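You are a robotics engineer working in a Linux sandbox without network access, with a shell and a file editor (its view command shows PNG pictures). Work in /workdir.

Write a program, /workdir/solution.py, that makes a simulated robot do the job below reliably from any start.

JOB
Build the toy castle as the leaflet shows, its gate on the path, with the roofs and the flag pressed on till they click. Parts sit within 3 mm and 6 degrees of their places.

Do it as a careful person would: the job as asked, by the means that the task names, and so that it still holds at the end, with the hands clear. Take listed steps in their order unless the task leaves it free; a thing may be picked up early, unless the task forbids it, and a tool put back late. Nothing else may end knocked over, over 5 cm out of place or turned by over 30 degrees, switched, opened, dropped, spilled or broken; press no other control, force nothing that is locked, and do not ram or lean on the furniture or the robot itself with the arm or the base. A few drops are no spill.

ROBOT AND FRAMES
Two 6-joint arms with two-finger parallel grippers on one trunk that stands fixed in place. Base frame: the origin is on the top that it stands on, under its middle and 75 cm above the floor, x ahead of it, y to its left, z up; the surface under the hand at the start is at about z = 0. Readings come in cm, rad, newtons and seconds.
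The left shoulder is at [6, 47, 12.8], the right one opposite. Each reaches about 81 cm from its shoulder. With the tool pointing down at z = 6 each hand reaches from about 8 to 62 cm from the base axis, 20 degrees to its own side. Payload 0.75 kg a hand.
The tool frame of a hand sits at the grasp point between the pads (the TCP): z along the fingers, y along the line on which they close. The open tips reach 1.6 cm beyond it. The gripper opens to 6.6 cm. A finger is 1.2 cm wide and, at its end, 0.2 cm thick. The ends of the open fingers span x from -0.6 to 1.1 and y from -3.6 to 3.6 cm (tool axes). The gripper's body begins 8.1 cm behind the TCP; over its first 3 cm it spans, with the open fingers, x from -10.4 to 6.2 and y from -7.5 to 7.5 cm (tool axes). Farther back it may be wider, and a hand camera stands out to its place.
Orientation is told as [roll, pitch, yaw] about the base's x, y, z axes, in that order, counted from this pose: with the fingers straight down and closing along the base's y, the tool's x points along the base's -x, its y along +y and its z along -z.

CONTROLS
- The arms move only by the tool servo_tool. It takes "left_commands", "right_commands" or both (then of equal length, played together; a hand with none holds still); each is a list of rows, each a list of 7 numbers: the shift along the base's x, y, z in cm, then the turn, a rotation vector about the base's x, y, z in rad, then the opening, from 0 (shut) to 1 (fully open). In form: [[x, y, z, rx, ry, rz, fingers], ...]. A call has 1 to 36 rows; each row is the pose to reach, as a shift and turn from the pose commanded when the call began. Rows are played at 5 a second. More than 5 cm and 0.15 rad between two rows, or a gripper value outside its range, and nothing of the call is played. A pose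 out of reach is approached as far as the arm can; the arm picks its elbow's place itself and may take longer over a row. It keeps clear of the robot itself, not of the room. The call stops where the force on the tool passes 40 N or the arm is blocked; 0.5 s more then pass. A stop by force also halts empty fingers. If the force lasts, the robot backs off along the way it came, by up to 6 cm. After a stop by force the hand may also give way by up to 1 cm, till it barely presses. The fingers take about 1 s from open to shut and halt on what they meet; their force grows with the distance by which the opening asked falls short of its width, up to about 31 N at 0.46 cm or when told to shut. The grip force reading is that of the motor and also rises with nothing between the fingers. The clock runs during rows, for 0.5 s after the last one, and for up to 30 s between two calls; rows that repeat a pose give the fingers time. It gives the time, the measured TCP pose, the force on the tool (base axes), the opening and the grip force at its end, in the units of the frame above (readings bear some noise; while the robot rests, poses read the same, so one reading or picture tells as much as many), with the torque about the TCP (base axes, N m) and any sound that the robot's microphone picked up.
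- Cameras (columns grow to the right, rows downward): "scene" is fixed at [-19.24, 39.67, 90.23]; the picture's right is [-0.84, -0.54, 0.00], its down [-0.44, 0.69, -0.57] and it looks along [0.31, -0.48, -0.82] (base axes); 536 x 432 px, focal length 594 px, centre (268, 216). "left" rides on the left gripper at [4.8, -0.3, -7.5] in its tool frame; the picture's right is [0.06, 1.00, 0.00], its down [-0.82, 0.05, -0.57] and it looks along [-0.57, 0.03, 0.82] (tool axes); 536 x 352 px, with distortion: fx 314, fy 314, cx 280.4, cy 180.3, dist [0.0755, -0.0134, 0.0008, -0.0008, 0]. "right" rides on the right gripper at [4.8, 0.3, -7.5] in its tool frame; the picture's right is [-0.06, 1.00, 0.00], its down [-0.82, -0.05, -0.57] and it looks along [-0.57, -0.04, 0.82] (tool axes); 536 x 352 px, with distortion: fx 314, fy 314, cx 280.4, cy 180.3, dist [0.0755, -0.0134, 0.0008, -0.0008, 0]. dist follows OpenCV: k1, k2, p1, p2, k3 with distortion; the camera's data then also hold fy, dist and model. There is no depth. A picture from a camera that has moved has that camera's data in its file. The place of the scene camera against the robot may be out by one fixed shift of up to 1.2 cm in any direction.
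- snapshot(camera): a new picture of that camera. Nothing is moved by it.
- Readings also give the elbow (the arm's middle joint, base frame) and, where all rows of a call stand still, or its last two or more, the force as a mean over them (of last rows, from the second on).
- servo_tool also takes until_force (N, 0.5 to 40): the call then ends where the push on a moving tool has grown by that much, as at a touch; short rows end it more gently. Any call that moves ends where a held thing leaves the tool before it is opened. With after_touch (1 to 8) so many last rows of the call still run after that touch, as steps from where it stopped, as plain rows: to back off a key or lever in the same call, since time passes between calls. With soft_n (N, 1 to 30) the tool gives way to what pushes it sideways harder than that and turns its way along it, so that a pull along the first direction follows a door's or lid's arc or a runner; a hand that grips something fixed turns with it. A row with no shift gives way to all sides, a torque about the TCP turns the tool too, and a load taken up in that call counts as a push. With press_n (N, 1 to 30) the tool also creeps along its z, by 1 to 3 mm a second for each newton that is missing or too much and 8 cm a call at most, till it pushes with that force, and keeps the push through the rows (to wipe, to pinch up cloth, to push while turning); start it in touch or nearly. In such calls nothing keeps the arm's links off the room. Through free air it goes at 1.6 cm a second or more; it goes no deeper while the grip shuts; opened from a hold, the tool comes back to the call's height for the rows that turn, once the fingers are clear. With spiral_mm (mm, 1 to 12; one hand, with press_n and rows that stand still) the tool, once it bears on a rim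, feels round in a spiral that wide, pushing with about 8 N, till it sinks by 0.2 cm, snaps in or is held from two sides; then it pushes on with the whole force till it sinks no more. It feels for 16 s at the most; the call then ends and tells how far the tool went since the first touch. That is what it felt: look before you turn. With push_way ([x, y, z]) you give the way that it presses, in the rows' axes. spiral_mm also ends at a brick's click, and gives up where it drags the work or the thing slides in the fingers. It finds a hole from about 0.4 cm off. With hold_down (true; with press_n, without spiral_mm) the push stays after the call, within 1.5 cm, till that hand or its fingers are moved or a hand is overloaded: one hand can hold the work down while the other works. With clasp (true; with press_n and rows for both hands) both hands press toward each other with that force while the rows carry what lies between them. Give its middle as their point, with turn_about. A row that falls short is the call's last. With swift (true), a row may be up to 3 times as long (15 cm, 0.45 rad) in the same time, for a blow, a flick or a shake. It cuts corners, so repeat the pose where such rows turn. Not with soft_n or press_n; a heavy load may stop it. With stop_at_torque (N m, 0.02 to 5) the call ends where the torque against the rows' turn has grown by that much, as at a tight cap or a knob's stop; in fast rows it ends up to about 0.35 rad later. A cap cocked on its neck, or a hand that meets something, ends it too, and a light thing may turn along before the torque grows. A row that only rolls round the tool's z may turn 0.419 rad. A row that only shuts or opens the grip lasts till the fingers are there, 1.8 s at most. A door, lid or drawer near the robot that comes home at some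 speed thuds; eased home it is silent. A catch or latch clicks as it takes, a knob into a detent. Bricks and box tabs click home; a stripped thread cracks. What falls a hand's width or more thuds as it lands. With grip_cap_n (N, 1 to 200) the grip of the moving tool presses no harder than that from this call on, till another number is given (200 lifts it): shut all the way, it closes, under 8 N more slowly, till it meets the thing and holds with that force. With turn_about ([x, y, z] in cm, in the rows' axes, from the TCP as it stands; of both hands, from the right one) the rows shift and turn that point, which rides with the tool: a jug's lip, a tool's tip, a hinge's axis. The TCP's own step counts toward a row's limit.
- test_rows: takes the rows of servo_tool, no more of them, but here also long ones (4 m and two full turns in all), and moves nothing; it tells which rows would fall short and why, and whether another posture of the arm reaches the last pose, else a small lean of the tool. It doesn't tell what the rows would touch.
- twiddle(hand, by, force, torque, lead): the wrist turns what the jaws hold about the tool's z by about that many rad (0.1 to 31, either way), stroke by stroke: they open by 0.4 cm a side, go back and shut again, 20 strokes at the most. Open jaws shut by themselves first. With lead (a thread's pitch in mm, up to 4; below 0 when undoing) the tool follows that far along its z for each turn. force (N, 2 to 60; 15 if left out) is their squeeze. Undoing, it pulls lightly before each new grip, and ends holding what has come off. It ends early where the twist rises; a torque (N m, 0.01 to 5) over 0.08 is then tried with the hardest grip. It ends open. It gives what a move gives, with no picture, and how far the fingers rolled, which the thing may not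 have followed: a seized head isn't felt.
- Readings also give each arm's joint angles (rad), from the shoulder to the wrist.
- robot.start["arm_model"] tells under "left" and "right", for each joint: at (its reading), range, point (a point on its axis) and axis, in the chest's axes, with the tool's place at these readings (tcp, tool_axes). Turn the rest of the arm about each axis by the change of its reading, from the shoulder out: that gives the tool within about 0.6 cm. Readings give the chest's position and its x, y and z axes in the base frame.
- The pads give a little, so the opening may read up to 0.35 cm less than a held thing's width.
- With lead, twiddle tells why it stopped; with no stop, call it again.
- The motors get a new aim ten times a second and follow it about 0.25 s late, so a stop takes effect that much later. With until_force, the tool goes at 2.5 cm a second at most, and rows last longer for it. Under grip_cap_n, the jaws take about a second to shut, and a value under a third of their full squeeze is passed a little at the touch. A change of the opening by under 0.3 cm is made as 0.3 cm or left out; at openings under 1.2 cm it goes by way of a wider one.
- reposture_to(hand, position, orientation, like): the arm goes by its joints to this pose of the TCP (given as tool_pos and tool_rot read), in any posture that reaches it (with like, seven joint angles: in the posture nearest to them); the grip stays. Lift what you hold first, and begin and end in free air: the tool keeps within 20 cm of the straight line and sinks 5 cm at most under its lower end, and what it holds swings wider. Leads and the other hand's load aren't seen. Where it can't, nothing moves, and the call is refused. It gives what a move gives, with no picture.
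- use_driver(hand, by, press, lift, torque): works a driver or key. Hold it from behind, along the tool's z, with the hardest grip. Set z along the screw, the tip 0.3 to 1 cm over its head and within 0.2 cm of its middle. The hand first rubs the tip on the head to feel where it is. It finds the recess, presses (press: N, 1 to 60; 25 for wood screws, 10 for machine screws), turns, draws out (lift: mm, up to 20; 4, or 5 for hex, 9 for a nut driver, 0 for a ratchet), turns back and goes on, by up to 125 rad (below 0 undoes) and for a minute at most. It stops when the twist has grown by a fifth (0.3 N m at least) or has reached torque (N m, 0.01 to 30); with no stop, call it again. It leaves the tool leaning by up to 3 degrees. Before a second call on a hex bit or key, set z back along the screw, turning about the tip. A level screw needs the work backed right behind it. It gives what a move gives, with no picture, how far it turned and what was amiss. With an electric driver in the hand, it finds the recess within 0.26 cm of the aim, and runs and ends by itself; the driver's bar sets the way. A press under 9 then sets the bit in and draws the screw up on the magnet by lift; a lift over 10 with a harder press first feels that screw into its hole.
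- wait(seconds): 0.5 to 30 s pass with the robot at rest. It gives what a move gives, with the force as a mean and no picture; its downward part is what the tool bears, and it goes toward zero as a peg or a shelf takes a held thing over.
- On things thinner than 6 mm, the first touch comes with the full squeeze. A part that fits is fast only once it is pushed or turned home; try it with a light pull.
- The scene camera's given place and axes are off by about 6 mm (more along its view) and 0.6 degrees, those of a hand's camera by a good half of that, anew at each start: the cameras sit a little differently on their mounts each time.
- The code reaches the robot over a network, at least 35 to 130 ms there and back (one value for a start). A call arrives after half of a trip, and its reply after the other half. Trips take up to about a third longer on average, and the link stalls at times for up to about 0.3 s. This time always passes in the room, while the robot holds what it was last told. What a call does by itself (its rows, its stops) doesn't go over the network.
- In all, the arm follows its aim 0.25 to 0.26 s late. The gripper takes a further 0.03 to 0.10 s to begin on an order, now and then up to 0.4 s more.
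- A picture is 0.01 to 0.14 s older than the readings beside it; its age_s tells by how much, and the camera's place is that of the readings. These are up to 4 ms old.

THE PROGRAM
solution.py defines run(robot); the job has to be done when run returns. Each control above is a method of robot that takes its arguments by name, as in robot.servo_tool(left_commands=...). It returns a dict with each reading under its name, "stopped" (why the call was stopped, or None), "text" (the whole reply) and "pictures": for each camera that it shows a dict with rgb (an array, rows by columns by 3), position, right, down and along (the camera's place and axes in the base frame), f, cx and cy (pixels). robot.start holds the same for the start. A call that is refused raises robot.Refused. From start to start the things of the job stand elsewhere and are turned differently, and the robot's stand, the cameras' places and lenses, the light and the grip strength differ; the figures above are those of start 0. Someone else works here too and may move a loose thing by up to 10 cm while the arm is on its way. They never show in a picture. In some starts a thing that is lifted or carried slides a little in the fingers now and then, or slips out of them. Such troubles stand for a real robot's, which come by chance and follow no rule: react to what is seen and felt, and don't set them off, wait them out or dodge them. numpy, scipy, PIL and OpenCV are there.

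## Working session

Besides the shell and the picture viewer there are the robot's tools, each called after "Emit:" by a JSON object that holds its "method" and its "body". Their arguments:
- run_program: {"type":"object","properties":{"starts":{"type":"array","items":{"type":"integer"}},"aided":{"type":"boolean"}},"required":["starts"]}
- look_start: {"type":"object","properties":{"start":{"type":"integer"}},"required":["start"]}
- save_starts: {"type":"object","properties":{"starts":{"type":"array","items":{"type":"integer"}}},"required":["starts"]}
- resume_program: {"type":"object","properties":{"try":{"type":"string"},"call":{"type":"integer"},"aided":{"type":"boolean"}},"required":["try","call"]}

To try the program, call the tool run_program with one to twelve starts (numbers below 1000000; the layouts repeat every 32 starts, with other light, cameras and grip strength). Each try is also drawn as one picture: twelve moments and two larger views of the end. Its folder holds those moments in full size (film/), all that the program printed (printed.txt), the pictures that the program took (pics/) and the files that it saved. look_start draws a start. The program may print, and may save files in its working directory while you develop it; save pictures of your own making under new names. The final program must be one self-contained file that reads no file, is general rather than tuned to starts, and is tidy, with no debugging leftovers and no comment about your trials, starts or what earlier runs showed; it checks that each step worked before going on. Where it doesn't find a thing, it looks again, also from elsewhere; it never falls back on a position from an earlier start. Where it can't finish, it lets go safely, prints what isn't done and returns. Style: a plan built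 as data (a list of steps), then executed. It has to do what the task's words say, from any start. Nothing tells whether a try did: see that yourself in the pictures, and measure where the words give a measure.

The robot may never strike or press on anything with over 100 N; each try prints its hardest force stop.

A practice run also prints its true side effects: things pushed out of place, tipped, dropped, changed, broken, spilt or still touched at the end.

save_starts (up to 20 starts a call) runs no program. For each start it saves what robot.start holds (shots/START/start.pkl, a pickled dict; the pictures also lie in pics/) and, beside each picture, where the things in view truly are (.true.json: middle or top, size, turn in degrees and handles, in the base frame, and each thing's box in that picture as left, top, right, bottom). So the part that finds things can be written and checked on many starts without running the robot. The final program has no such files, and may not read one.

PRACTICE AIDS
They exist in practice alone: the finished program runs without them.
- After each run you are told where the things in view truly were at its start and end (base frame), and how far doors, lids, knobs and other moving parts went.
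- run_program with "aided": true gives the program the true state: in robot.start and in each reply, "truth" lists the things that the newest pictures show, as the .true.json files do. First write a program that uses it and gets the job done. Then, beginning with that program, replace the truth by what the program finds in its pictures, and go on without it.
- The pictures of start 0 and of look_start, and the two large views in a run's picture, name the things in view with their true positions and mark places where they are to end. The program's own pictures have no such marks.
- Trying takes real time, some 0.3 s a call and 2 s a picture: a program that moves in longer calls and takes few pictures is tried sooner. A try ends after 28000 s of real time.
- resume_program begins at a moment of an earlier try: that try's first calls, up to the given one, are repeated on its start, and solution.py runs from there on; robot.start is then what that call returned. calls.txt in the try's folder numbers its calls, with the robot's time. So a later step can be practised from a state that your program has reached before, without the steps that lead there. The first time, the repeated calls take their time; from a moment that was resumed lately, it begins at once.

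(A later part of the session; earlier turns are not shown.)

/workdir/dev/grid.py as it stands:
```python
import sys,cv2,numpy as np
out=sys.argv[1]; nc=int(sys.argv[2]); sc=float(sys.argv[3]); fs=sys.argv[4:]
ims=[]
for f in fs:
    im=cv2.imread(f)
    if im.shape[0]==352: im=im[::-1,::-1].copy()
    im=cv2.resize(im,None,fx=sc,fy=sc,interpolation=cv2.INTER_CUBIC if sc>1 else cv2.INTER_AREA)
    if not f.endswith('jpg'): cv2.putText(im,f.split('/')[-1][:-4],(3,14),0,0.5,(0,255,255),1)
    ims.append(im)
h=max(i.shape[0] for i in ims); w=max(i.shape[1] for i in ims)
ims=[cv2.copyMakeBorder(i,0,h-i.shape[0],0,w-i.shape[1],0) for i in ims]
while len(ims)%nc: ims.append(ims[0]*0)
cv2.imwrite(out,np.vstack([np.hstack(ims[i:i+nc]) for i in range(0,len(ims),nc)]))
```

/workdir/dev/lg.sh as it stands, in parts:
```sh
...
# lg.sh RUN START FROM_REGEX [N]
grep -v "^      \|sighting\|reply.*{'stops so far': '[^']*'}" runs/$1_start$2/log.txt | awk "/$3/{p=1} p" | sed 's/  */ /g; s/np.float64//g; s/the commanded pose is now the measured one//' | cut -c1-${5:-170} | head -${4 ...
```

Emit:
{"method": "run_program", "body": {"starts": [182,190,184,173,169,175,177,183,185,186]}}

```text
start 182: the program ran to its end; ended at 1474 s after 1247 calls; force stops 0; side effects: none; picture: runs/031_start182/film.png
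truly, at the start (base frame, cm): castle base middle [20.8, -1.8, 0.7], turned -100.0 degrees; short tower middle [39.6, 25.6, 3.9], turned 54.0 degrees; short tower middle [50.0, 28.4, 3.9], turned 134.0 degrees; tall tower middle [31.0, 24.2, 5.2], turned -14.0 degrees; castle wall middle [21.7, -29.1, 3.6], turned -84.0 degrees; castle wall middle [26.7, -28.6, 3.6], turned -84.0 degrees; gate wall middle [8.1, -33.2, 2.9], turned 137.0 degrees; tower roof middle [26.6, 31.5, 2.5], turned -1.0 degrees; tower roof middle [7.9, 14.7, 2.5], turned 103.0 degrees; tower roof middle [16.9, 20.8, 2.5], turned -45.0 degrees; toy flag middle [24.6, -17.2, 0.4], turned -47.0 degrees; leaflet middle [51.1, -8.7, 13.3], turned -92.0 degrees; slotted board middle [27.1, -32.5, 1.2], turned -84.0 degrees
truly, at the end (base frame, cm): castle base middle [21.3, -1.7, 0.7], turned -98.0 degrees; short tower middle [16.7, 5.6, 4.4], turned -68.0 degrees; short tower middle [14.8, -7.3, 4.4], turned 53.0 degrees; tall tower middle [26.9, -2.5, 5.7], turned 172.0 degrees; castle wall middle [21.8, 1.5, 4.0], turned 142.0 degrees; castle wall middle [20.8, -4.8, 4.0], turned 21.0 degrees; gate wall middle [15.7, -0.8, 4.2], turned 81.0 degrees; portcullis middle [15.7, -0.8, 5.0], turned -99.0 degrees; tower roof middle [14.8, -7.3, 10.2], turned 113.0 degrees; tower roof middle [16.7, 5.6, 10.2], turned 112.0 degrees; tower roof middle [26.9, -2.5, 12.8], turned -8.0 degrees; toy flag middle [25.7, -2.4, 17.2], turned 172.0 degrees; slotted board middle [26.7, -32.7, 1.2], turned -84.0 degrees

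start 190: the program ran to its end; ended at 942 s after 796 calls; force stops 1, the hardest at 42 N; side effects: none; picture: runs/031_start190/film.png
truly, at the start (base frame, cm): castle base middle [21.1, -6.4, 0.7], turned 82.0 degrees; short tower middle [41.4, 13.6, 3.9], turned 82.0 degrees; short tower middle [46.0, 32.1, 3.9], turned -90.0 degrees; tall tower middle [33.4, 24.5, 5.2], turned 107.0 degrees; castle wall middle [24.4, -29.9, 3.6], turned -88.0 degrees; castle wall middle [29.4, -29.7, 3.6], turned -88.0 degrees; gate wall middle [37.5, -14.1, 2.9], turned -91.0 degrees; portcullis middle [33.7, -40.0, 4.6], turned -88.0 degrees; tower roof middle [19.3, 10.0, 2.5], turned -174.0 degrees; tower roof middle [4.9, 14.9, 2.5], turned 93.0 degrees; tower roof middle [24.9, 39.1, 2.5], turned -94.0 degrees; toy flag middle [10.7, -32.1, 0.4], turned 71.0 degrees; leaflet middle [59.8, -10.4, 13.3], turned -98.0 degrees; slotted board middle [29.6, -33.6, 1.2], turned -88.0 degrees
truly, at the end (base frame, cm): castle base middle [21.2, -6.7, 0.7], turned 80.0 degrees; short tower middle [25.6, -14.0, 4.4], turned 110.0 degrees; short tower middle [27.8, -1.2, 4.4], turned -130.0 degrees; tall tower middle [15.6, -5.7, 5.7], turned -10.0 degrees; castle wall middle [20.7, -9.8, 4.0], turned 140.0 degrees; castle wall middle [21.7, -3.5, 4.0], turned -160.0 degrees; gate wall middle [26.8, -7.6, 4.2], turned -100.0 degrees; portcullis middle [26.7, -7.5, 5.0], turned -100.0 degrees; tower roof middle [25.6, -14.0, 10.2], turned -9.0 degrees; tower roof middle [27.8, -1.2, 10.2], turned 110.0 degrees; tower roof middle [15.6, -5.7, 12.8], turned -130.0 degrees; toy flag middle [16.8, -5.9, 17.2], turned -10.0 degrees; slotted board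 middle [29.3, -33.7, 1.2], turned -88.0 degrees

start 184: the program ran to its end; ended at 973 s after 810 calls; force stops 0; side effects: none; picture: runs/031_start184/film.png
truly, at the start (base frame, cm): castle base middle [20.4, 3.5, 0.7], turned -154.0 degrees; short tower middle [42.2, 34.8, 3.9], turned 118.0 degrees; short tower middle [30.9, 37.8, 3.9], turned -64.0 degrees; tall tower middle [22.7, 38.0, 5.2], turned -63.0 degrees; castle wall middle [20.3, -24.4, 3.6], turned -92.0 degrees; castle wall middle [25.3, -24.6, 3.6], turned -92.0 degrees; gate wall middle [9.0, -17.6, 2.9], turned 56.0 degrees; portcullis middle [28.8, -35.1, 4.6], turned -92.0 degrees; tower roof middle [-2.4, 14.4, 2.5], turned 45.0 degrees; tower roof middle [16.6, 26.6, 2.5], turned -33.0 degrees; tower roof middle [27.2, 22.0, 2.5], turned -3.0 degrees; toy flag middle [41.3, -18.9, 0.4], turned 178.0 degrees; slotted board middle [25.2, -28.5, 1.2], turned -92.0 degrees
truly, at the end (base frame, cm): castle base middle [20.4, 3.2, 0.7], turned -154.0 degrees; short tower middle [23.8, 11.1, 4.4], turned -123.0 degrees; short tower middle [12.1, 5.3, 4.4], turned -4.0 degrees; tall tower middle [22.9, -1.8, 5.7], turned 117.0 degrees; castle wall middle [23.3, 4.7, 4.0], turned -94.0 degrees; castle wall middle [17.5, 1.8, 4.0], turned -34.0 degrees; gate wall middle [18.0, 8.2, 4.2], turned 26.0 degrees; portcullis middle [18.1, 8.2, 5.0], turned 26.0 degrees; tower roof middle [12.1, 5.3, 10.2], turned -4.0 degrees; tower roof middle [23.8, 11.1, 10.2], turned 177.0 degrees; tower roof middle [22.9, -1.8, 12.8], turned -123.0 degrees; toy flag middle [22.4, -0.7, 17.2], turned 118.0 degrees; slotted board middle [24.9, -28.6, 1.2], turned -92.0 degrees

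start 173: the program ran to its end; ended at 1059 s after 853 calls; force stops 0; side effects: none; picture: runs/031_start173/film.png
truly, at the start (base frame, cm): castle base middle [27.5, 7.6, 0.7], turned 9.0 degrees; short tower middle [31.1, 29.0, 3.9], turned -39.0 degrees; tall tower middle [47.2, 23.0, 5.2], turned -43.0 degrees; castle wall middle [26.2, -14.1, 3.6], turned -91.0 degrees; castle wall middle [31.2, -14.2, 3.6], turned -91.0 degrees; gate wall middle [42.3, -24.6, 0.9], turned 71.0 degrees; portcullis middle [34.9, -24.7, 4.6], turned -91.0 degrees; tower roof middle [44.9, 48.2, 2.5], turned 175.0 degrees; tower roof middle [42.4, 34.5, 2.5], turned -10.0 degrees; tower roof middle [35.8, 45.6, 2.5], turned -169.0 degrees; leaflet middle [55.2, -5.2, 13.3], turned -89.0 degrees; slotted board middle [31.2, -18.1, 1.2], turned -91.0 degrees
truly, at the end (base frame, cm): castle base middle [27.8, 7.1, 0.7], turned 8.0 degrees; short tower middle [22.2, 0.6, 4.4], turned 38.0 degrees; short tower middle [35.1, 2.5, 4.4], turned 158.0 degrees; tall tower middle [27.0, 12.7, 5.7], turned -82.0 degrees; castle wall middle [24.6, 6.7, 4.0], turned -111.0 degrees; castle wall middle [31.0, 7.6, 4.0], turned -52.0 degrees; gate wall middle [28.6, 1.5, 4.2], turned -172.0 degrees; portcullis middle [28.5, 1.4, 5.0], turned -172.0 degrees; tower roof middle [35.1, 2.5, 10.2], turned -22.0 degrees; tower roof middle [22.2, 0.6, 10.2], turned -142.0 degrees; tower roof middle [27.0, 12.7, 12.8], turned 98.0 degrees; toy flag middle [27.2, 11.5, 17.2], turned -82.0 degrees; slotted board middle [31.0, -18.1, 1.2], turned -91.0 degrees

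start 169: the program ran to its end; ended at 1172 s after 967 calls; force stops 0; side effects: none; picture: runs/031_start169/film.png
truly, at the start (base frame, cm): castle base middle [29.9, -3.0, 0.7], turned -116.0 degrees; short tower middle [19.4, 43.9, 3.9], turned -80.0 degrees; short tower middle [11.8, 30.6, 3.9], turned 41.0 degrees; tall tower middle [56.1, 21.3, 5.2], turned -23.0 degrees; castle wall middle [21.9, -28.2, 3.6], turned -85.0 degrees; castle wall middle [26.9, -27.8, 3.6], turned -85.0 degrees; gate wall middle [22.3, -47.2, 0.9], turned -112.0 degrees; portcullis middle [31.6, -37.8, 4.6], turned -85.0 degrees; tower roof middle [28.4, 26.7, 2.5], turned 102.0 degrees; tower roof middle [8.1, 13.1, 2.5], turned -98.0 degrees; tower roof middle [37.9, 25.6, 2.5], turned 37.0 degrees; toy flag middle [46.3, -36.1, 0.4], turned -79.0 degrees; slotted board middle [27.2, -31.6, 1.2], turned -85.0 degrees; leaflet middle [58.9, -8.5, 13.3], turned -86.0 degrees
truly, at the end (base frame, cm): castle base middle [30.3, -3.1, 0.7], turned -114.0 degrees; short tower middle [22.6, -6.7, 4.4], turned 36.0 degrees; short tower middle [27.8, 5.2, 4.4], turned -84.0 degrees; tall tower middle [35.5, -5.4, 5.7], turned 156.0 degrees; castle wall middle [31.7, -0.1, 4.0], turned 126.0 degrees; castle wall middle [29.0, -6.0, 4.0], turned 6.0 degrees; gate wall middle [25.2, -0.8, 4.2], turned 66.0 degrees; portcullis middle [25.2, -0.8, 5.0], turned -114.0 degrees; tower roof middle [22.6, -6.7, 10.2], turned -84.0 degrees; tower roof middle [27.8, 5.2, 10.2], turned -84.0 degrees; tower roof middle [35.5, -5.4, 12.8], turned 97.0 degrees; toy flag middle [34.4, -4.9, 17.2], turned 156.0 degrees; slotted board middle [27.6, -31.9, 1.2], turned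 -88.0 degrees

start 175: the program ran to its end; ended at 973 s after 745 calls; force stops 0; side effects: none; picture: runs/031_start175/film.png
truly, at the start (base frame, cm): castle base middle [25.2, -0.9, 0.7], turned -19.0 degrees; short tower middle [36.7, 17.4, 3.9], turned 54.0 degrees; short tower middle [21.9, 17.8, 3.9], turned 32.0 degrees; tall tower middle [46.0, 30.5, 5.2], turned -54.0 degrees; castle wall middle [22.9, -21.4, 3.6], turned -111.0 degrees; castle wall middle [27.6, -23.2, 3.6], turned -111.0 degrees; gate wall middle [46.3, -33.4, 2.9], turned 138.0 degrees; portcullis middle [27.5, -34.3, 4.6], turned -111.0 degrees; tower roof middle [28.6, 53.1, 2.5], turned -170.0 degrees; tower roof middle [6.2, 19.5, 2.5], turned 63.0 degrees; tower roof middle [54.4, 29.9, 2.5], turned 70.0 degrees; toy flag middle [20.6, -34.8, 1.3], turned -157.0 degrees; leaflet middle [52.5, -4.6, 13.3], turned -94.0 degrees; slotted board middle [26.2, -26.8, 1.2], turned -111.0 degrees
truly, at the end (base frame, cm): castle base middle [25.2, -1.0, 0.7], turned -19.0 degrees; short tower middle [29.5, -8.5, 4.4], turned 131.0 degrees; short tower middle [17.3, -4.2, 4.4], turned 11.0 degrees; tall tower middle [27.1, 4.3, 5.7], turned -108.0 degrees; castle wall middle [22.1, 0.0, 4.0], turned -139.0 degrees; castle wall middle [28.3, -2.0, 4.0], turned -80.0 degrees; gate wall middle [23.3, -6.4, 4.2], turned 161.0 degrees; portcullis middle [23.3, -6.4, 5.0], turned 161.0 degrees; tower roof middle [29.5, -8.5, 10.2], turned 132.0 degrees; tower roof middle [17.3, -4.2, 10.2], turned 131.0 degrees; tower roof middle [27.1, 4.3, 12.8], turned -48.0 degrees; toy flag middle [26.7, 3.2, 17.2], turned -109.0 degrees; slotted board middle [26.1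, -26.9, 1.2], turned -111.0 degrees

start 177: the program ran to its end; ended at 937 s after 764 calls; force stops 0; side effects: none; picture: runs/031_start177/film.png
truly, at the start (base frame, cm): castle base middle [25.7, -5.8, 0.7], turned -119.0 degrees; short tower middle [38.1, 35.1, 3.9], turned -62.0 degrees; short tower middle [28.9, 30.4, 3.9], turned 141.0 degrees; tall tower middle [35.2, 21.0, 5.2], turned 159.0 degrees; castle wall middle [25.3, -29.5, 3.6], turned -90.0 degrees; castle wall middle [30.3, -29.5, 3.6], turned -90.0 degrees; gate wall middle [15.4, -25.4, 2.9], turned -51.0 degrees; portcullis middle [34.2, -39.9, 4.6], turned -90.0 degrees; tower roof middle [7.6, 13.3, 2.5], turned -154.0 degrees; tower roof middle [21.2, 12.7, 2.5], turned -22.0 degrees; tower roof middle [35.5, 13.0, 2.5], turned 175.0 degrees; toy flag middle [48.7, -46.8, 0.4], turned -58.0 degrees; leaflet middle [55.8, -12.6, 13.3], turned -93.0 degrees; slotted board middle [30.3, -33.4, 1.2], turned -90.0 degrees
truly, at the end (base frame, cm): castle base middle [25.7, -6.0, 0.7], turned -118.0 degrees; short tower middle [23.8, 2.4, 4.4], turned -87.0 degrees; short tower middle [17.7, -9.1, 4.4], turned 32.0 degrees; tall tower middle [30.6, -8.7, 5.7], turned 152.0 degrees; castle wall middle [27.3, -3.1, 4.0], turned 121.0 degrees; castle wall middle [24.2, -8.8, 4.0], turned 2.0 degrees; gate wall middle [20.8, -3.3, 4.2], turned 61.0 degrees; portcullis middle [20.8, -3.3, 5.0], turned -119.0 degrees; tower roof middle [17.7, -9.1, 10.2], turned -147.0 degrees; tower roof middle [23.8, 2.4, 10.2], turned -26.0 degrees; tower roof middle [30.6, -8.7, 12.8], turned 32.0 degrees; toy flag middle [29.6, -8.1, 17.2], turned 152.0 degrees; slotted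 board middle [30.0, -33.5, 1.2], turned -90.0 degrees

start 183: the program ran to its end; ended at 1008 s after 830 calls; force stops 0; side effects: none; picture: runs/031_start183/film.png
truly, at the start (base frame, cm): castle base middle [26.3, -0.6, 0.7], turned -25.0 degrees; short tower middle [33.1, 28.3, 3.9], turned -135.0 degrees; short tower middle [44.7, 17.1, 3.9], turned 95.0 degrees; tall tower middle [47.8, 25.6, 5.2], turned 126.0 degrees; castle wall middle [26.0, -31.9, 3.6], turned -94.0 degrees; castle wall middle [30.9, -32.2, 3.6], turned -94.0 degrees; gate wall middle [45.8, -41.5, 2.9], turned -85.0 degrees; portcullis middle [34.1, -42.9, 4.6], turned -94.0 degrees; tower roof middle [28.9, 19.0, 2.5], turned -51.0 degrees; tower roof middle [25.6, 45.8, 2.5], turned -147.0 degrees; tower roof middle [19.2, 28.7, 2.5], turned -60.0 degrees; leaflet middle [60.3, -5.2, 13.3], turned -95.0 degrees; slotted board middle [30.7, -36.1, 1.2], turned -94.0 degrees
truly, at the end (base frame, cm): castle base middle [26.5, -0.8, 0.7], turned -25.0 degrees; short tower middle [30.0, -8.7, 4.4], turned 126.0 degrees; short tower middle [18.2, -3.3, 4.4], turned 5.0 degrees; tall tower middle [28.9, 4.3, 5.7], turned -114.0 degrees; castle wall middle [23.5, 0.5, 4.0], turned -144.0 degrees; castle wall middle [29.4, -2.1, 4.0], turned 95.0 degrees; gate wall middle [24.1, -6.0, 4.2], turned 155.0 degrees; portcullis middle [24.0, -6.0, 5.0], turned 155.0 degrees; tower roof middle [30.0, -8.7, 10.2], turned -174.0 degrees; tower roof middle [18.2, -3.3, 10.2], turned -115.0 degrees; tower roof middle [28.9, 4.3, 12.8], turned -115.0 degrees; toy flag middle [28.3, 3.2, 17.2], turned -115.0 degrees; slotted board middle [30.4, -36.2, 1.2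], turned -95.0 degrees

start 185: the program ran to its end; ended at 979 s after 823 calls; force stops 0; side effects: none; picture: runs/031_start185/film.png
truly, at the start (base frame, cm): castle base middle [21.8, -5.1, 0.7], turned 116.0 degrees; short tower middle [40.7, 35.6, 3.9], turned 75.0 degrees; short tower middle [28.3, 38.1, 3.9], turned -139.0 degrees; tall tower middle [38.1, 12.1, 5.2], turned 171.0 degrees; castle wall middle [25.6, -31.5, 3.6], turned -85.0 degrees; castle wall middle [30.6, -31.1, 3.6], turned -85.0 degrees; gate wall middle [40.8, -13.8, 2.9], turned -9.0 degrees; portcullis middle [35.3, -41.1, 4.6], turned -85.0 degrees; tower roof middle [26.1, 17.3, 2.5], turned -36.0 degrees; tower roof middle [42.2, 24.2, 2.5], turned -49.0 degrees; tower roof middle [14.2, 22.7, 2.5], turned -25.0 degrees; toy flag middle [14.4, -23.9, 0.4], turned -117.0 degrees; leaflet middle [57.6, -4.8, 13.3], turned -91.0 degrees; slotted board middle [30.9, -34.9, 1.2], turned -85.0 degrees
truly, at the end (base frame, cm): castle base middle [21.9, -5.2, 0.7], turned 116.0 degrees; short tower middle [24.1, 3.1, 4.4], turned -94.0 degrees; short tower middle [29.8, -8.6, 4.4], turned 146.0 degrees; tall tower middle [16.8, -7.7, 5.7], turned 26.0 degrees; castle wall middle [23.3, -8.1, 4.0], turned -4.0 degrees; castle wall middle [20.5, -2.3, 4.0], turned -124.0 degrees; gate wall middle [27.0, -2.7, 4.2], turned -64.0 degrees; portcullis middle [27.0, -2.7, 5.0], turned 116.0 degrees; tower roof middle [29.8, -8.6, 10.2], turned -34.0 degrees; tower roof middle [24.1, 3.1, 10.2], turned -154.0 degrees; tower roof middle [16.8, -7.7, 12.8], turned 26.0 degrees; toy flag middle [17.8, -7.2, 17.2], turned 26.0 degrees; slotted board middle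 [29.9, -35.5, 1.2], turned -81.0 degrees

start 186: the program ran to its end; ended at 916 s after 772 calls; force stops 0; side effects: none; picture: runs/031_start186/film.png
truly, at the start (base frame, cm): castle base middle [26.6, -0.5, 0.7], turned 0.0 degrees; short tower middle [15.3, 32.1, 3.9], turned 86.0 degrees; short tower middle [49.4, 24.4, 3.9], turned 102.0 degrees; tall tower middle [11.4, 10.2, 5.2], turned 20.0 degrees; castle wall middle [19.7, -33.1, 3.6], turned -87.0 degrees; castle wall middle [24.7, -32.8, 3.6], turned -87.0 degrees; gate wall middle [7.2, -11.2, 2.9], turned -164.0 degrees; portcullis middle [29.1, -43.0, 4.6], turned -87.0 degrees; tower roof middle [37.5, 25.2, 2.5], turned 85.0 degrees; tower roof middle [22.8, 16.8, 2.5], turned 155.0 degrees; tower roof middle [22.9, 26.9, 2.5], turned 84.0 degrees; leaflet middle [49.8, -16.7, 13.3], turned -86.0 degrees; slotted board middle [24.9, -36.7, 1.2], turned -87.0 degrees
truly, at the end (base frame, cm): castle base middle [26.6, -0.8, 0.7], turned 0.0 degrees; short tower middle [33.2, -6.4, 4.4], turned 152.0 degrees; short tower middle [20.2, -6.5, 4.4], turned 30.0 degrees; tall tower middle [26.6, 4.8, 5.7], turned -90.0 degrees; castle wall middle [23.4, -0.9, 4.0], turned -119.0 degrees; castle wall middle [29.9, -0.8, 4.0], turned 120.0 degrees; gate wall middle [26.7, -6.5, 4.2], turned -180.0 degrees; portcullis middle [26.8, -6.5, 5.0], turned -180.0 degrees; tower roof middle [33.2, -6.4, 10.2], turned -28.0 degrees; tower roof middle [20.2, -6.5, 10.2], turned -91.0 degrees; tower roof middle [26.6, 4.8, 12.8], turned -30.0 degrees; toy flag middle [26.6, 3.6, 17.2], turned -90.0 degrees; slotted board middle [25.3, -36.3, 1.2], turned -97.0 degrees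; leaflet middle [49.8, -16.7, 13.3], turned -86.0 degrees
```

```bash
cd /workdir; ls runs/031_start182 | grep -v "^im\|pkl" | head; for s in 182 190 184 173 169 175 177 183 185 186; do echo "== $s"; grep -n "Setback\|blocked\|Looking\|CRASH\|Not done\|castle is\|clearing\|put down\|nudge\|handover\|turned otherwise" runs/031_start$s/log.txt | sed 's/  */ /g' | cut -c1-130; done
```

```text
calls.txt
film
film.png
log.txt
pics
printed.txt
solution.py
== 182
288: blocked at 8.14
309: blocked at 8.29
330: blocked at 8.19
350: blocked at 8.6
371: blocked at 8.23
373: handover 7.3 [ -3.79 0.74 2.65 -41.77 100.84 -100.84] [ 33.53 -9.14 18.03 19.07 -28.03 -78.96]
388: handover 3.8 [ 0.25 0. 4.5 0. 180. 0. ] [ 31.36 10.18 19.56 50.65 10.55 -37.25]
404: put down [35.5 -9.5 0. 0. 0. 97.11]
414:Setback: the right wall has to be gripped anew
455: blocked at 9.26
483: blocked at 8.16
508: blocked at 8.56
538: blocked at 8.04
591:Setback: the right arm was stopped: right hand out of reach, approached as far as the arm can
611: handover 15.1 [ 5.08 0. 3.83 0. -120. 0. ] [ 35.2 -0.35 14.23 11.84 -12.67 98.44]
627: handover 8.4 [-2.53 -0.81 2.9 46.91 96.18 96.18] [ 35.01 -9.31 19.39 -36.49 -62.06 43.2 ]
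642: handover 4.7 [ 0.62 0. 5.37 0. -150. 0. ] [ 37.52 -9.22 17.41 -35.85 -17.83 43.38]
735: blocked at 4.52
963:The castle is built.
== 190
545: handover 7.8 [ 0. -0.58 -0.59 -11.77 11.77 89.44] [ 36.5 7.33 20.42 125.64 -0.93 27.34]
564: handover 4.7 [ 0.53 0. 3.2 -0. -165. -0. ] [ 36.62 -10.34 13.52 85.28 -75. 55.47]
612:The castle is built.
== 184
508: put down [35.5 -3.5 0. -0. 0. 91.2]
518:Setback: the dark roof has to be gripped anew, squarely
574: handover 5.0 [ 0.04 0. 5.53 178.46 0. -23.49] [ 38.61 11.67 16.83 9.13 -62.87 -165.32]
630:The castle is built.
== 173
290: handover 3.2 [ 0.25 0. 5.6 0. 180. 0. ] [ 21.69 -15.2 13.91 -42.7 22.49 -11.68]
302:Setback: the fingers do not get round the gate
308: handover 3.2 [ 0.25 0. 5.6 0. 180. 0. ] [ 38.18 -8.27 12.79 -59. 7.28 14.36]
362: blocked at 0.93
607: handover 3.5 [ 0.25 0. 3.55 0. 180. 0. ] [ 31.15 -9.07 18.1 -9.55 75.47 161.75]
652:The castle is built.
== 169
123: handover 7.8 [ 0.03 -0. 1.36 23.49 -0. 178.46] [ 39.97 -10.9 18.22 -58.64 73.12 100.08]
136: handover 3.8 [ 0.31 -0.53 9.37 -76.37 -132.27 -20.46] [ 39.52 -20.18 20.53 -93.18 -11.16 2. ]
210: blocked at 9.67
225: blocked at 8.17
270: blocked at 6.83
425: handover 3.3 [ -0.03 0. 5.64 178.46 0. -23.49] [ 39.98 -9. 18.38 -48.99 11.88 19.62]
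460: blocked at 6.32
689: handover 6.0 [ 0.77 0. 3.03 0. -150. 0. ] [ 39.28 1.27 22.72 16.42 62.71 160.8 ]
730:The castle is built.
== 175
526: handover 4.1 [ -0.04 0. 5.53 0. 165. 0. ] [ 29.72 -18.07 16.89 2.06 -85.46 -150.56]
572:The castle is built.
== 177
533: handover 6.3 [ 0. -1.22 2.83 -96.18 -96.18 -46.91] [ 32.13 13.86 19.46 20.49 -47.33 -167.58]
586:The castle is built.
== 183
98: blocked at 0.77
275: blocked at 8.58
434:Setback: the dark roof is not where it was
575: handover 3.6 [ -0.59 0. 3.44 178.46 0. 23.49] [ 38.37 -11.46 27.61 -24.12 101.09 122.17]
593:Setback: the fingers do not get round the flag
597: handover 3.7 [ -0.59 0. 3.44 178.46 0. 23.49] [ 39.95 2.72 16.8 -10.67 -96.63 -141.38]
640:The castle is built.
== 185
210: blocked at 6.59
588: handover 6.9 [ 1.08 0. 2.53 0. -120. 0. ] [ 34.24 14.76 16.04 -43.88 -60.7 -148.08]
643:The castle is built.
== 186
555: handover 4.3 [ -0.04 0. 5.53 0. 165. 0. ] [ 39.63 -13.17 23.36 35.09 -73.1 -153.37]
605:The castle is built.
```

```bash
cd /workdir && tail -c 600 runs/031_start182/printed.txt; echo; tail -3 runs/031_start182/calls.txt | cut -c1-300; ls dev | head -100 | tr '\n' ' '; df -h /workdir | tail -1
```

```text
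1245 1469.4 s servo_tool
1246 1469.5 s snapshot
1247 1473.9 s servo_tool
C.pkl base.py basefits.pkl cal.pkl col.pkl dims.py dims2.py ex1.py ex10.py ex11.py ex12.py ex13.py ex14.py ex2.py ex3.py ex30.py ex31.py ex4.py ex40.py ex5.py ex6.py ex7.py ex8.py ex9.py exbase.py fingers0.pkl fit0.py found0.pkl found32.pkl found33.pkl found35.pkl found41.pkl found46.pkl found47.pkl found51.pkl found56.pkl found60.pkl full.py grid.py grip_views.pkl hy.py kin.py lay.py ld.py lg.sh lib.py mk.sh mont.py parts0.pkl plot.py resume.json rs.py self.pkl shares.py sv.py t1.py t10.py t11.py t12.py t13.py t14.py t15.py t16.py t17.py t18.py t19.py t2.py t20.py t21.py t22.py t23.py t24.py t25.py t26.py t27.py t28.py t29.py t3.py t30.py t31.py t32.py t33.py t34.py t35.py t36.py t37.py t38.py t39.py t4.py t40.py t41.py t42.py t43.py t44.py t45.py t46.py t47.py t48.py t49.py t5.py /dev/vda        252G  6.3G   75G   8% /
```

```bash
cd /workdir && sed -n '268,372p' runs/031_start182/log.txt | grep -v "reply.*{'stops so far': '[^']*'}" | sed 's/  */ /g; s/np.float64//g' | cut -c1-150
```

```text
 -0.7 -0.3 z 2.0 b 1.2 P 0.5/ 0.7 [-4. 0. 1.]
 -0.9 -0.6 z -0.4 b 0.4 P 1.6/ 1.6 [-4. 0. 1.]
 -0.8 -0.6 z 11.0 b 0.1 P 0.7/ 1.6 [-3. 0. 2.]
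 -0.3 -0.8 z 11.1 b 0.4 P -1.9/ 1.6 [-3. 1. -0.]
 0.1 -0.9 z 11.3 b 0.8 P -3.7/ 1.6 [-3. -1. 0.]
 0.2 -0.5 z 11.5 b 2.4 P -1.5/ 1.6 [-1. -1. -0.]
 0.5 0.6 z 11.7 b 4.4 P -1.4/ 1.6 [ 3. -2. 0.]
 0.9 2.0 z 11.9 b 6.8 P 2.0/ 1.6 [ 9. -4. -0.]
 0.5 0.3 z 6.9 b 3.9 P 2.0/ 2.0 [ 5. -3. 1.]
 0.4 0.4 z 6.0 b 5.2 P 6.0/ 2.0 [ 7. -3. 1.]
 0.4 0.6 z 6.0 b 7.4 P 8.4/ 2.0 [12. -7. 3.]
 0.5 0.8 z 5.9 b 9.5 P 9.2/ 2.0 [16. -9. 2.]
 -0.4 0.1 z 4.5 b10.2 P 9.2/ 2.0 [18. -9. 3.]
 -1.0 0.1 z 2.6 b10.5 P 10.3/ 2.0 [21. -9. 5.]
 -1.7 -0.1 z 1.3 b11.4 P 9.4/ 2.0 [21. -8. 5.]
 0.6 -1.6 z -0.9 b11.4 P 3.1/ 3.1 [20. -8. 3.]
 0.7 -1.4 z -1.1 b11.4 P 1.4/ 3.1 [20. -8. 3.]
 0.7 -1.5 z -1.9 b10.7 P -0.3/ 3.1 [19. -7. 3.]
 -0.3 -0.9 z -3.6 b 9.2 P -1.9/ 3.1 [16. -7. 4.]
 [32] t517 watch [0.8 0.87 0.89] [ 1.22 -0.02 0.11 -0.05 -6.03 -0.26]
 blocked at 8.14
 [34] t521 watch [0.81 0.87 0.9 ] [-0.04 -0.01 -0.03 0.05 0.15 -0.24]
 0.8 0.3 z 5.8 b 3.3 P 1.5/ 0.0 [-4. -2. -1.]
 1.1 1.4 z 3.7 b 5.5 P 3.6/ 3.6 [ 1. -4. -2.]
 0.7 0.2 z -1.5 b 4.2 P 4.4/ 4.4 [-2. -3. -2.]
 0.7 -0.8 z 7.7 b 0.0 P 2.8/ 4.4 [-5. -2. -3.]
 0.6 -0.8 z 7.5 b 0.0 P 2.9/ 4.4 [-5. -2. -3.]
 0.5 -0.9 z 7.3 b 0.0 P 2.7/ 4.4 [-6. -2. -3.]
 -0.9 0.2 z 7.3 b 1.3 P 3.4/ 4.4 [-3. -1. 0.]
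 -1.0 0.2 z 7.1 b 1.3 P 1.6/ 4.4 [-3. -1. 0.]
 -1.0 0.2 z 6.9 b 1.3 P 2.2/ 4.4 [-3. -1. 0.]
 -0.4 0.0 z 6.6 b 1.2 P 1.1/ 4.4 [-3. -1. -1.]
 0.3 0.5 z 6.5 b 2.5 P 3.7/ 4.4 [-1. -3. -0.]
 -0.2 1.0 z 5.2 b 3.1 P 11.2/ 4.4 [ 1. -2. -0.]
 -0.8 0.8 z 3.5 b 3.3 P 11.8/ 4.4 [ 1. 1. -1.]
 -1.3 0.8 z 1.7 b 3.6 P 11.6/ 4.4 [ 3. 2. -1.]
 -1.9 0.5 z -0.3 b 3.7 P 12.4/ 4.4 [2. 3. 6.]
 -2.0 0.2 z -1.7 b 2.4 P 10.9/ 4.4 [ 2. 5. 10.]
 -1.4 0.1 z -1.6 b 2.8 P 8.9/ 4.4 [ 3. 6. 15.]
 -1.0 0.0 z -1.7 b 2.9 P 8.7/ 4.4 [ 4. 8. 15.]
 [36] t539 watch [0.66 0.86 0.86] [ 1.91 -0.18 0.21 -1. -9.06 -0.92]
 blocked at 8.29
 [38] t544 watch [0.78 0.88 0.91] [-0.03 0.01 -0.02 0.11 -0.08 0.22]
 put 4.8 1.2
 [40] t550 watch [0.79 0.89 0.9 ] [ 0.09 0.11 -0.01 0.22 -0.34 -0.17]
 -1.3 1.3 z 4.7 b 2.7 P 2.6/ 0.0 [3. 2. 6.]
 -1.5 0.6 z 0.6 b 2.0 P 3.4/ 3.4 [2. 4. 9.]
 0.1 -0.3 z 10.9 b 0.0 P 3.2/ 3.4 [2. 4. 9.]
 0.1 -0.4 z 9.8 b 0.1 P 1.7/ 3.4 [3. 4. 8.]
 0.1 -0.4 z 9.6 b 1.1 P 1.8/ 3.4 [2. 4. 8.]
 0.2 0.4 z 8.5 b 1.6 P 2.7/ 3.4 [5. 3. 9.]
 0.2 -0.4 z 7.3 b 1.9 P 3.3/ 3.4 [4. 4. 8.]
 0.2 -0.5 z 5.9 b 2.2 P 2.8/ 3.4 [4. 4. 7.]
 0.1 -0.5 z 5.7 b 3.8 P 2.7/ 3.4 [4. 4. 7.]
 -0.0 1.2 z 5.5 b 5.7 P 9.6/ 3.4 [10. 4. 6.]
 -1.1 0.7 z 2.8 b 5.2 P 11.7/ 3.4 [9. 7. 7.]
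 -1.2 1.2 z 2.1 b 6.7 P 10.9/ 3.4 [12. 7. 10.]
 -1.6 0.7 z -0.4 b 6.3 P 10.8/ 3.4 [12. 8. 12.]
 1.9 -1.7 z -2.9 b 4.0 P 3.1/ 3.4 [ 9. 6. 10.]
 1.6 -1.6 z -3.1 b 4.0 P 0.2/ 3.4 [10. 6. 11.]
 0.3 -1.0 z -3.2 b 4.1 P -1.0/ 3.4 [ 9. 5. 11.]
 [42] t565 watch [0.8 0.85 0.86] [ 1.59 0.01 0.19 0.31 -7.93 -0.37]
 blocked at 8.19
 [44] t569 watch [0.75 0.88 0.88] [ 0.16 -0.03 -0.06 -0.2 -0.6 -0.38]
 put 7.8 4.0
 [46] t577 watch [0.85 0.86 0.87] [-0.09 -0.02 0.01 0.14 0.33 -0.34]
 -1.0 0.5 z 2.4 b 0.0 P 4.4/ 4.4 [-6. -0. 4.]
 -0.4 0.9 z 0.5 b 0.0 P 3.6/ 4.4 [-6. -0. 5.]
 -1.1 0.3 z 10.0 b 0.0 P 3.8/ 4.4 [-8. 2. 7.]
 0.1 -0.3 z 9.3 b 0.0 P 3.4/ 4.4 [-8. 2. 7.]
 0.3 -0.4 z 8.9 b 0.8 P 3.3/ 4.4 [-7. 2. 7.]
 0.5 0.2 z 8.6 b 1.9 P 3.5/ 4.4 [-5. 1. 6.]
 0.3 -0.4 z 6.6 b 1.6 P 4.0/ 4.4 [-8. 2. 5.]
 0.4 -0.2 z 6.2 b 2.8 P 3.7/ 4.4 [-7. 2. 6.]
 0.1 0.2 z 4.9 b 3.3 P 10.3/ 4.4 [-6. 2. 5.]
 -0.7 -0.0 z 3.0 b 3.5 P 10.8/ 4.4 [-7. 4. 5.]
 -1.3 0.0 z 1.6 b 4.2 P 11.2/ 4.4 [-6. 5. 7.]
 -1.5 0.3 z 0.4 b 5.1 P 11.5/ 4.4 [-3. 6. 10.]
 -1.6 0.4 z 0.2 b 5.1 P 11.3/ 4.4 [-2. 7. 11.]
 -1.0 0.5 z 0.0 b 5.1 P 9.1/ 4.4 [-0. 7. 16.]
 -0.5 0.2 z 0.0 b 5.4 P 9.2/ 4.4 [ 0. 7. 18.]
 [48] t591 watch [0.8 0.84 0.85] [ 1.35 -0.2 0.12 -0.57 -6.59 -0.55]
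 blocked at 8.6
 [50] t595 watch [0.8 0.87 0.89] [ 0.04 0.23 -0.04 0.66 -0.18 0.31]
 0.8 0.3 z 6.1 b 3.3 P 1.3/ 1.3 [-2. 4. 3.]
 0.5 1.2 z 1.8 b 3.5 P 3.9/ 3.9 [2. 4. 2.]
 -0.3 -0.1 z -3.6 b 1.2 P 3.7/ 3.9 [-3. 8. 2.]
 -0.0 0.1 z 6.4 b 0.0 P 2.6/ 3.9 [-2. 6. 5.]
 -0.2 0.1 z 5.8 b 0.6 P 4.1/ 4.1 [-1. 7. 4.]
 -1.0 -0.0 z 3.9 b 0.1 P 10.7/ 4.1 [-1. 10. 5.]
 -1.0 0.1 z 3.7 b 0.1 P 9.4/ 4.1 [ 1. 11. 7.]
 -0.9 0.0 z 3.6 b 0.2 P 6.9/ 4.1 [ 0. 11. 7.]
 -0.8 -0.1 z 3.7 b 0.4 P 3.8/ 4.1 [ 0. 11. 7.]
 -0.6 -0.1 z 3.6 b 1.7 P 4.0/ 4.1 [ 1. 11. 7.]
 -0.2 -0.3 z 3.8 b 2.0 P 0.9/ 4.1 [ 1. 10. 7.]
 0.6 -0.2 z 3.8 b 3.7 P 3.4/ 4.1 [ 3. 10. 8.]
 0.7 0.2 z 3.6 b 5.7 P 10.9/ 4.1 [ 4. 10. 8.]
 0.2 0.5 z 2.0 b 6.3 P 12.3/ 4.1 [ 5. 11. 7.]
 -1.5 0.2 z -2.4 b 4.1 P 12.7/ 4.1 [ 4. 14. 10.]
 -1.6 0.4 z -2.7 b 4.0 P 9.8/ 4.1 [ 7. 14. 13.]
 -1.2 0.4 z -2.7 b 4.2 P 5.3/ 4.1 [ 8. 15. 14.]
 -0.5 0.3 z -2.5 b 4.5 P 4.6/ 4.1 [10. 14. 14.]
 [52] t612 watch [0.83 0.85 0.85] [ 1.92 -0.14 0.24 -0.46 -9.55 -0.39]
 blocked at 8.23
 [54] t618 watch [0.78 0.87 0.86] [ 0.01 0.21 -0.01 0.53 -0.13 0.35]
```

```bash
cd /workdir && grep -n "stopped\|force" runs/031_start190/log.txt | cut -c1-260 | head -5; grep -n "TRACE\|def PRESS" -A6 dev/util.py dev/exbase.py | head -40
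```

```text
503:   reply left 751.9 {'stopped in row 1 (left hand)': 'the force on the tool passed its limit at 42 N (the readings are from after the stop); the commanded pose is now the measured one'}
dev/exbase.py:20:def TRACE(a,T,point,behind):
dev/exbase.py-21-    off=apply(a.hand.pose,point)-apply(T,point); print(f'      {off[0]*10:5.1f} {off[1]*10:5.1f} z{off[2]*10:6.1f} b{behind*10:4.1f} P{a.push():5.1f}/{a.free_push or 0:4.1f}',(rotvec(a.hand.pose[:3,:3]@T[:3,:3].T)*1000).round(0))
dev/exbase.py-22-IMS=[]
dev/exbase.py-23-def SHOW(tag,views,things,room,*more):
dev/exbase.py-24-    print(f'   [{len(IMS)}] t{max(a.reply["time"] for a in room.arms):.0f}',tag,*more)
dev/exbase.py-25-    for v in views:
dev/exbase.py-26-        im=draw(v,things,3,things[:1],400,room.things,40 if tag=='watch' else 15); cv2.putText(im,f'{len(IMS)} {tag} {v.arm.side}',(3,14),0,.5,(0,255,255),1)
--
dev/exbase.py:50:def PRESS(a,T,point):
dev/exbase.py-51-    off=apply(a.hand.pose,point)-apply(T,point); R=a.chain.tool(a.q)[:3,:3]
dev/exbase.py-52-    w=np.r_[R.T@a.reply[a.side+'_wrist_force'],100*R.T@np.array(a.reply[a.side+'_moment'])]
dev/exbase.py-53-    print(f'    p {off[0]*10:5.1f} {off[1]*10:5.1f} z{off[2]*10:5.1f} P{a.push():5.1f} w{a.width}',np.round(a.reply[a.side+'_wrist_force']),(rotvec(a.hand.pose[:3,:3]@T[:3,:3].T)*1000).round(0))
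```

```bash
cd /workdir && sed -n 1,148p src/20_shapes.py | cut -c1-160; sed -n '250,268p' runs/031_start182/log.txt | grep -v "^      " | cut -c1-150
```

```text
# ---------------------------------------------------------------- the toy's parts
# Each part has its origin in the middle of its foot and z up, as it stands in the castle.

class Shape:
    """What a kind of thing looks like: its solid and points along the edges that a camera sees.

    Its marks are dark spots on its faces, given as poses with x outward and y across the mark.
    """

    def __init__(self, colour, pieces, painted=(), spacing=0.25, bulk=None, hides=True, marks=()):
        self.colour, self.spacing, self.hides, self.marks = colour, spacing, hides, np.reshape(marks, (-1, 4, 4))
        self.solid = Solid(pieces)
        self.bulk = Solid(bulk or [self.solid.corners[ConvexHull(self.solid.corners).vertices]])
        rows = self.solid.creases(spacing)
        twins = [j for i, j in cKDTree(rows[:, :3]).query_pairs(0.75 * spacing)
                 if abs(rows[i, 3:6] @ rows[j, 3:6]) > 0.999
                 and np.linalg.norm(cross(rows[i, :3] - rows[j, :3], rows[i, 3:6])) < 0.01]
        rows = np.delete(rows, twins, axis=0)
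        self.painted = np.zeros(len(rows), bool)
        for outline, normal in painted:
            for a, b in zip(outline, np.roll(outline, 1, axis=0)):
                points = along_line(a, b, spacing)
                rows = np.vstack([rows] + [np.r_[p, unit(b - a), normal, normal] for p in points])
        self.painted = np.arange(len(rows)) >= len(self.painted)
        self.points, self.ways, self.one, self.other = np.split(rows, 4, axis=1)
        self.rounded = ((self.one * self.other).sum(1) > 0.9) & ~self.painted

    @cached_property
    def cloud(self):
        return Cloud(self.bulk.skin(0.8))

    @cached_property
    def body(self):
        """Points spread through the solid."""
        random, pieces = np.random.default_rng(0), self.solid.pieces
        areas = np.array([ConvexHull(piece).area for piece in pieces])
        return np.array([random.dirichlet(np.full(len(pieces[k]), 2 / len(pieces[k]))) @ pieces[k]
                         for k in random.choice(len(pieces), 60, p=areas / areas.sum())])

    def halo(self, eye, by):
        """Points that lie by so much outside the outline as it is seen from the eye."""
        rays = self.points - eye
        which = np.flatnonzero((rays * self.one).sum(1) * (rays * self.other).sum(1) < 0)
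        which = which[::1 + len(which) // 150]
        out = unit(cross(rays[which], self.ways[which]))
        out *= np.sign((out * (self.one + self.other)[which]).sum(1, keepdims=True))
        points = self.points[which] + by * out
        points = points[~self.solid.hides(eye, 3 * points - 2 * eye, min(by / 2, 0.25))]
        return points[::1 + len(points) // 70]


def tower_shape(height, windows, half=2.2, groove=0.35, depth=0.6, mouth=0.05, foot=0.8, inset=0.02, ww=0.345, wh=1.12, wp=0.45):
    """A hexagonal tower; its two grooves lie 30 degrees to either side of x."""
    body = np.vstack([hexagon(half, foot), hexagon(half, height)])
    sides = []
    for angle in (-PI / 6, PI / 6):
        out, across = placed(yaw=angle)[:3, :2].T
        sides.append([[(out, half - depth)]] + [
            [(-s * across, -groove), (out - s * across, half - groove - mouth)] for s in (-1, 1)])
    pieces = [np.vstack([hexagon(half - inset, 0), hexagon(half - inset, foot)])]
    for a, b in ((0, 0), (0, 2), (1, 0), (1, 1), (2, 1), (2, 2)):
        piece = body
        for normal, limit in sides[0][a] + sides[1][b]:
            piece = clipped(piece, normal, limit)
        pieces.append(piece)
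    painted = []
    for angle, sill in itertools.product(np.arange(90, 271, 60) * DEG, windows):
        outline = [(half, y, sill + z) for y, z in ((-ww, 0), (ww, 0), (ww, wh), (0, wh + wp), (-ww, wh))]
        painted.append((apply(placed(yaw=angle), outline), placed(yaw=angle)[:3, 0]))
    marks = [(angle, sill + z) for angle in range(90, 271, 60) for sill in windows for z in (0.25, 0.6, 0.95)]
    marks += itertools.product((-30, 30), np.arange(1.3, height - 0.3, 0.6))
    return Shape("grey", pieces, painted, marks=[placed(yaw=angle * DEG) @ placed(half, 0, z) for angle, z in marks])


def base_shape(span=13.0, rim=3.2, socket=2.275, top=1.33, floor=0.5, pw=1.5, p0=-6.8, p1=-0.8, pz=0.06):
    """The green plate; the path leaves it toward -y."""
    middles = ring(span / np.sqrt(3), 0, 3, PI / 2)
    outline = np.vstack([hexagon(rim, 0, PI / 2) + middle for middle in middles])[:, :2]
    outline = outline[ConvexHull(outline).vertices]
    pieces = [prism(outline, 0, top), prism(outline, 0, floor)]
    for middle in middles:
        pieces[0] = clipped(pieces[0], unit(middle), np.linalg.norm(middle) - 1.2 * socket)
        corner = clipped(prism(outline, 0, top), -unit(middle), -3.0)
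        pieces += [clipped(corner, -out, -out @ middle - socket) for out in ring(1, 0, 6)]
    path = np.array([(-pw, p0, top), (pw, p0, top), (pw, p1, top), (-pw, p1, top)])
    return Shape("green", pieces, [(path + (0, 0, pz), (0, 0, 1))], spacing=0.35, hides=False)


PATH = Solid([box(-1.5, 1.5, -6.8, -0.8, 1.3, 1.4)])


def wall_shape(half=4.8, thick=0.3, body=4.5, top=5.3, merlon=0.485, pitch=1.7):
    pieces = [box(-half, half, -thick, thick, 0, body)]
    pieces += [box(k * pitch - merlon, k * pitch + merlon, -thick, thick, 0, top) for k in range(-2, 3)]
    return Shape("tan", pieces)


def gate_shape(half=4.8, thick=0.3, body=4.5, top=5.3, m0=2.915, m1=3.885, wide=2.5, deep=0.8, high=5.8,
               slot=1.75, gap=0.21, arch=1.3, spring=2.62):
    pieces, bulk = [], [box(-arch, arch, -deep, deep, 3.8, high)]
    for s in (-1, 1):
        pieces += [box(s * wide, s * half, -thick, thick, 0, body), box(s * m0, s * m1, -thick, thick, 0, top),
                   box(s * slot, s * wide, -deep, deep, 0, high), box(s * arch, s * wide, -deep, -gap, 0, high),
                   box(s * arch, s * wide, gap, deep, 0, high)]
        angles = np.linspace(0, PI, 7)
        bow = np.column_stack([arch * np.cos(angles), spring + arch * np.sin(angles)])
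        pieces += [plate([a, b, (a[0], high), (b[0], high)], s * gap, s * deep) for a, b in zip(bow, bow[1:])]
        bulk += [box(s * wide, s * half, -thick, thick, 0, top), box(s * arch, s * wide, -deep, deep, 0, high)]
    return Shape("tan", pieces, bulk=bulk)


def portcullis_shape():
    """Of its grille, one row of holes tells which end is which."""
    holes = [(np.array([(x + dx, s * 0.15, 1.8 + dz) for dx, dz in ((-0.24, -0.26), (0.24, -0.26), (0.24, 0.26), (-0.24, 0.26))]),
              s * Y) for x in (-1.05, -0.35, 0.35, 1.05) for s in (-1, 1)]
    return Shape("black", [box(-1.7, 1.7, -0.15, 0.15, 0, 7.4)], holes, spacing=0.15)


def roof_shape(colour, half=2.6, skirt=0.9, top=4.9, crown=0.01, pin=0.0, pin_top=4.9):
    pieces = [np.vstack([hexagon(half, 0), hexagon(half, skirt), hexagon(crown, top)])]
    if pin:
        pieces.append(np.vstack([ring(pin, top, 16), ring(pin, pin_top, 16)]))
    return Shape(colour, pieces)


def flag_shape(cup=0.65, cup_top=1.05, neck=1.46, pole=0.24, high=5.2, f0=3.13, f1=5.02, reach=2.98, tip=4.07, thick=0.12):
    """The pennant points along x."""
    pieces = [np.vstack([ring(cup, 0, 16), ring(cup, cup_top, 16), ring(pole, neck, 16)]),
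              np.vstack([ring(pole, neck, 16), ring(pole, high, 16), ring(0.08, high + 0.2, 16)]),
              plate([(0, f0), (reach, tip), (0, f1)], -thick, thick)]
    return Shape("yellow", pieces, spacing=0.15, bulk=pieces)


def board_shape():
    """The stand in which the walls and the portcullis wait."""
    pieces = [box(-10.1, 10.1, -7.5, 7.5, 0, 0.9)]
    for s in (-1, 1):
        pieces += [box(x - 0.75, x + 0.75, y + s * 0.36, y + s * 1.1, 0.9, 2.2) for x in (-7.55, -0.25) for y in (-5, 0, 5)]
        pieces.append(box(4.75, 8.25, 4 + s * 0.21, 4 + s * 0.97, 0.9, 2.3))
    return Shape("brown", pieces, spacing=0.35, bulk=pieces + [box(5.65, 6.15, -4.4, -3.9, 0.9, 1.7)], hides=False)


def leaflet_shape():
    """The sheet leans back from the front edge of its foot; it faces -y."""
    sheet = np.array([(x, y + more, z) for x in (-21, 21) for y, z in ((-9.65, 0), (4.5, 26.7)) for more in (0, 0.3)])
    return Shape("grey", [sheet], spacing=1.0, bulk=[np.vstack([sheet, box(-21, 21, -9.65, 9.65, 0, 0.3)])])
   [28] t472 spot 0.91 0.75 [-0.06  0.11 -0.07  1.34 -0.48  0.17]
   [29] t475 spot 0.8 0.57 [-0.05  0.03  0.06 -0.    0.02  0.03]
   gripped 0.48 0.6 [-0.    0.02 -0.03  0.17 -0.01 -0.21] 33.4
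  put 0.8 0.0
   [30] t499 watch [0.79 0.87 0.9 ] [-0.7  -0.07  0.19 -0.13  1.19 -0.06]
```

```bash
cd /workdir && ls runs/031_start182/im03[0-9].jpg; rm -f view/a.png; python3 dev/grid.py view/a.png 4 0.9 runs/031_start182/im03[0-7].jpg
```

```text
runs/031_start182/im030.jpg
runs/031_start182/im031.jpg
runs/031_start182/im032.jpg
runs/031_start182/im033.jpg
runs/031_start182/im034.jpg
runs/031_start182/im035.jpg
runs/031_start182/im036.jpg
runs/031_start182/im037.jpg
runs/031_start182/im038.jpg
runs/031_start182/im039.jpg
```

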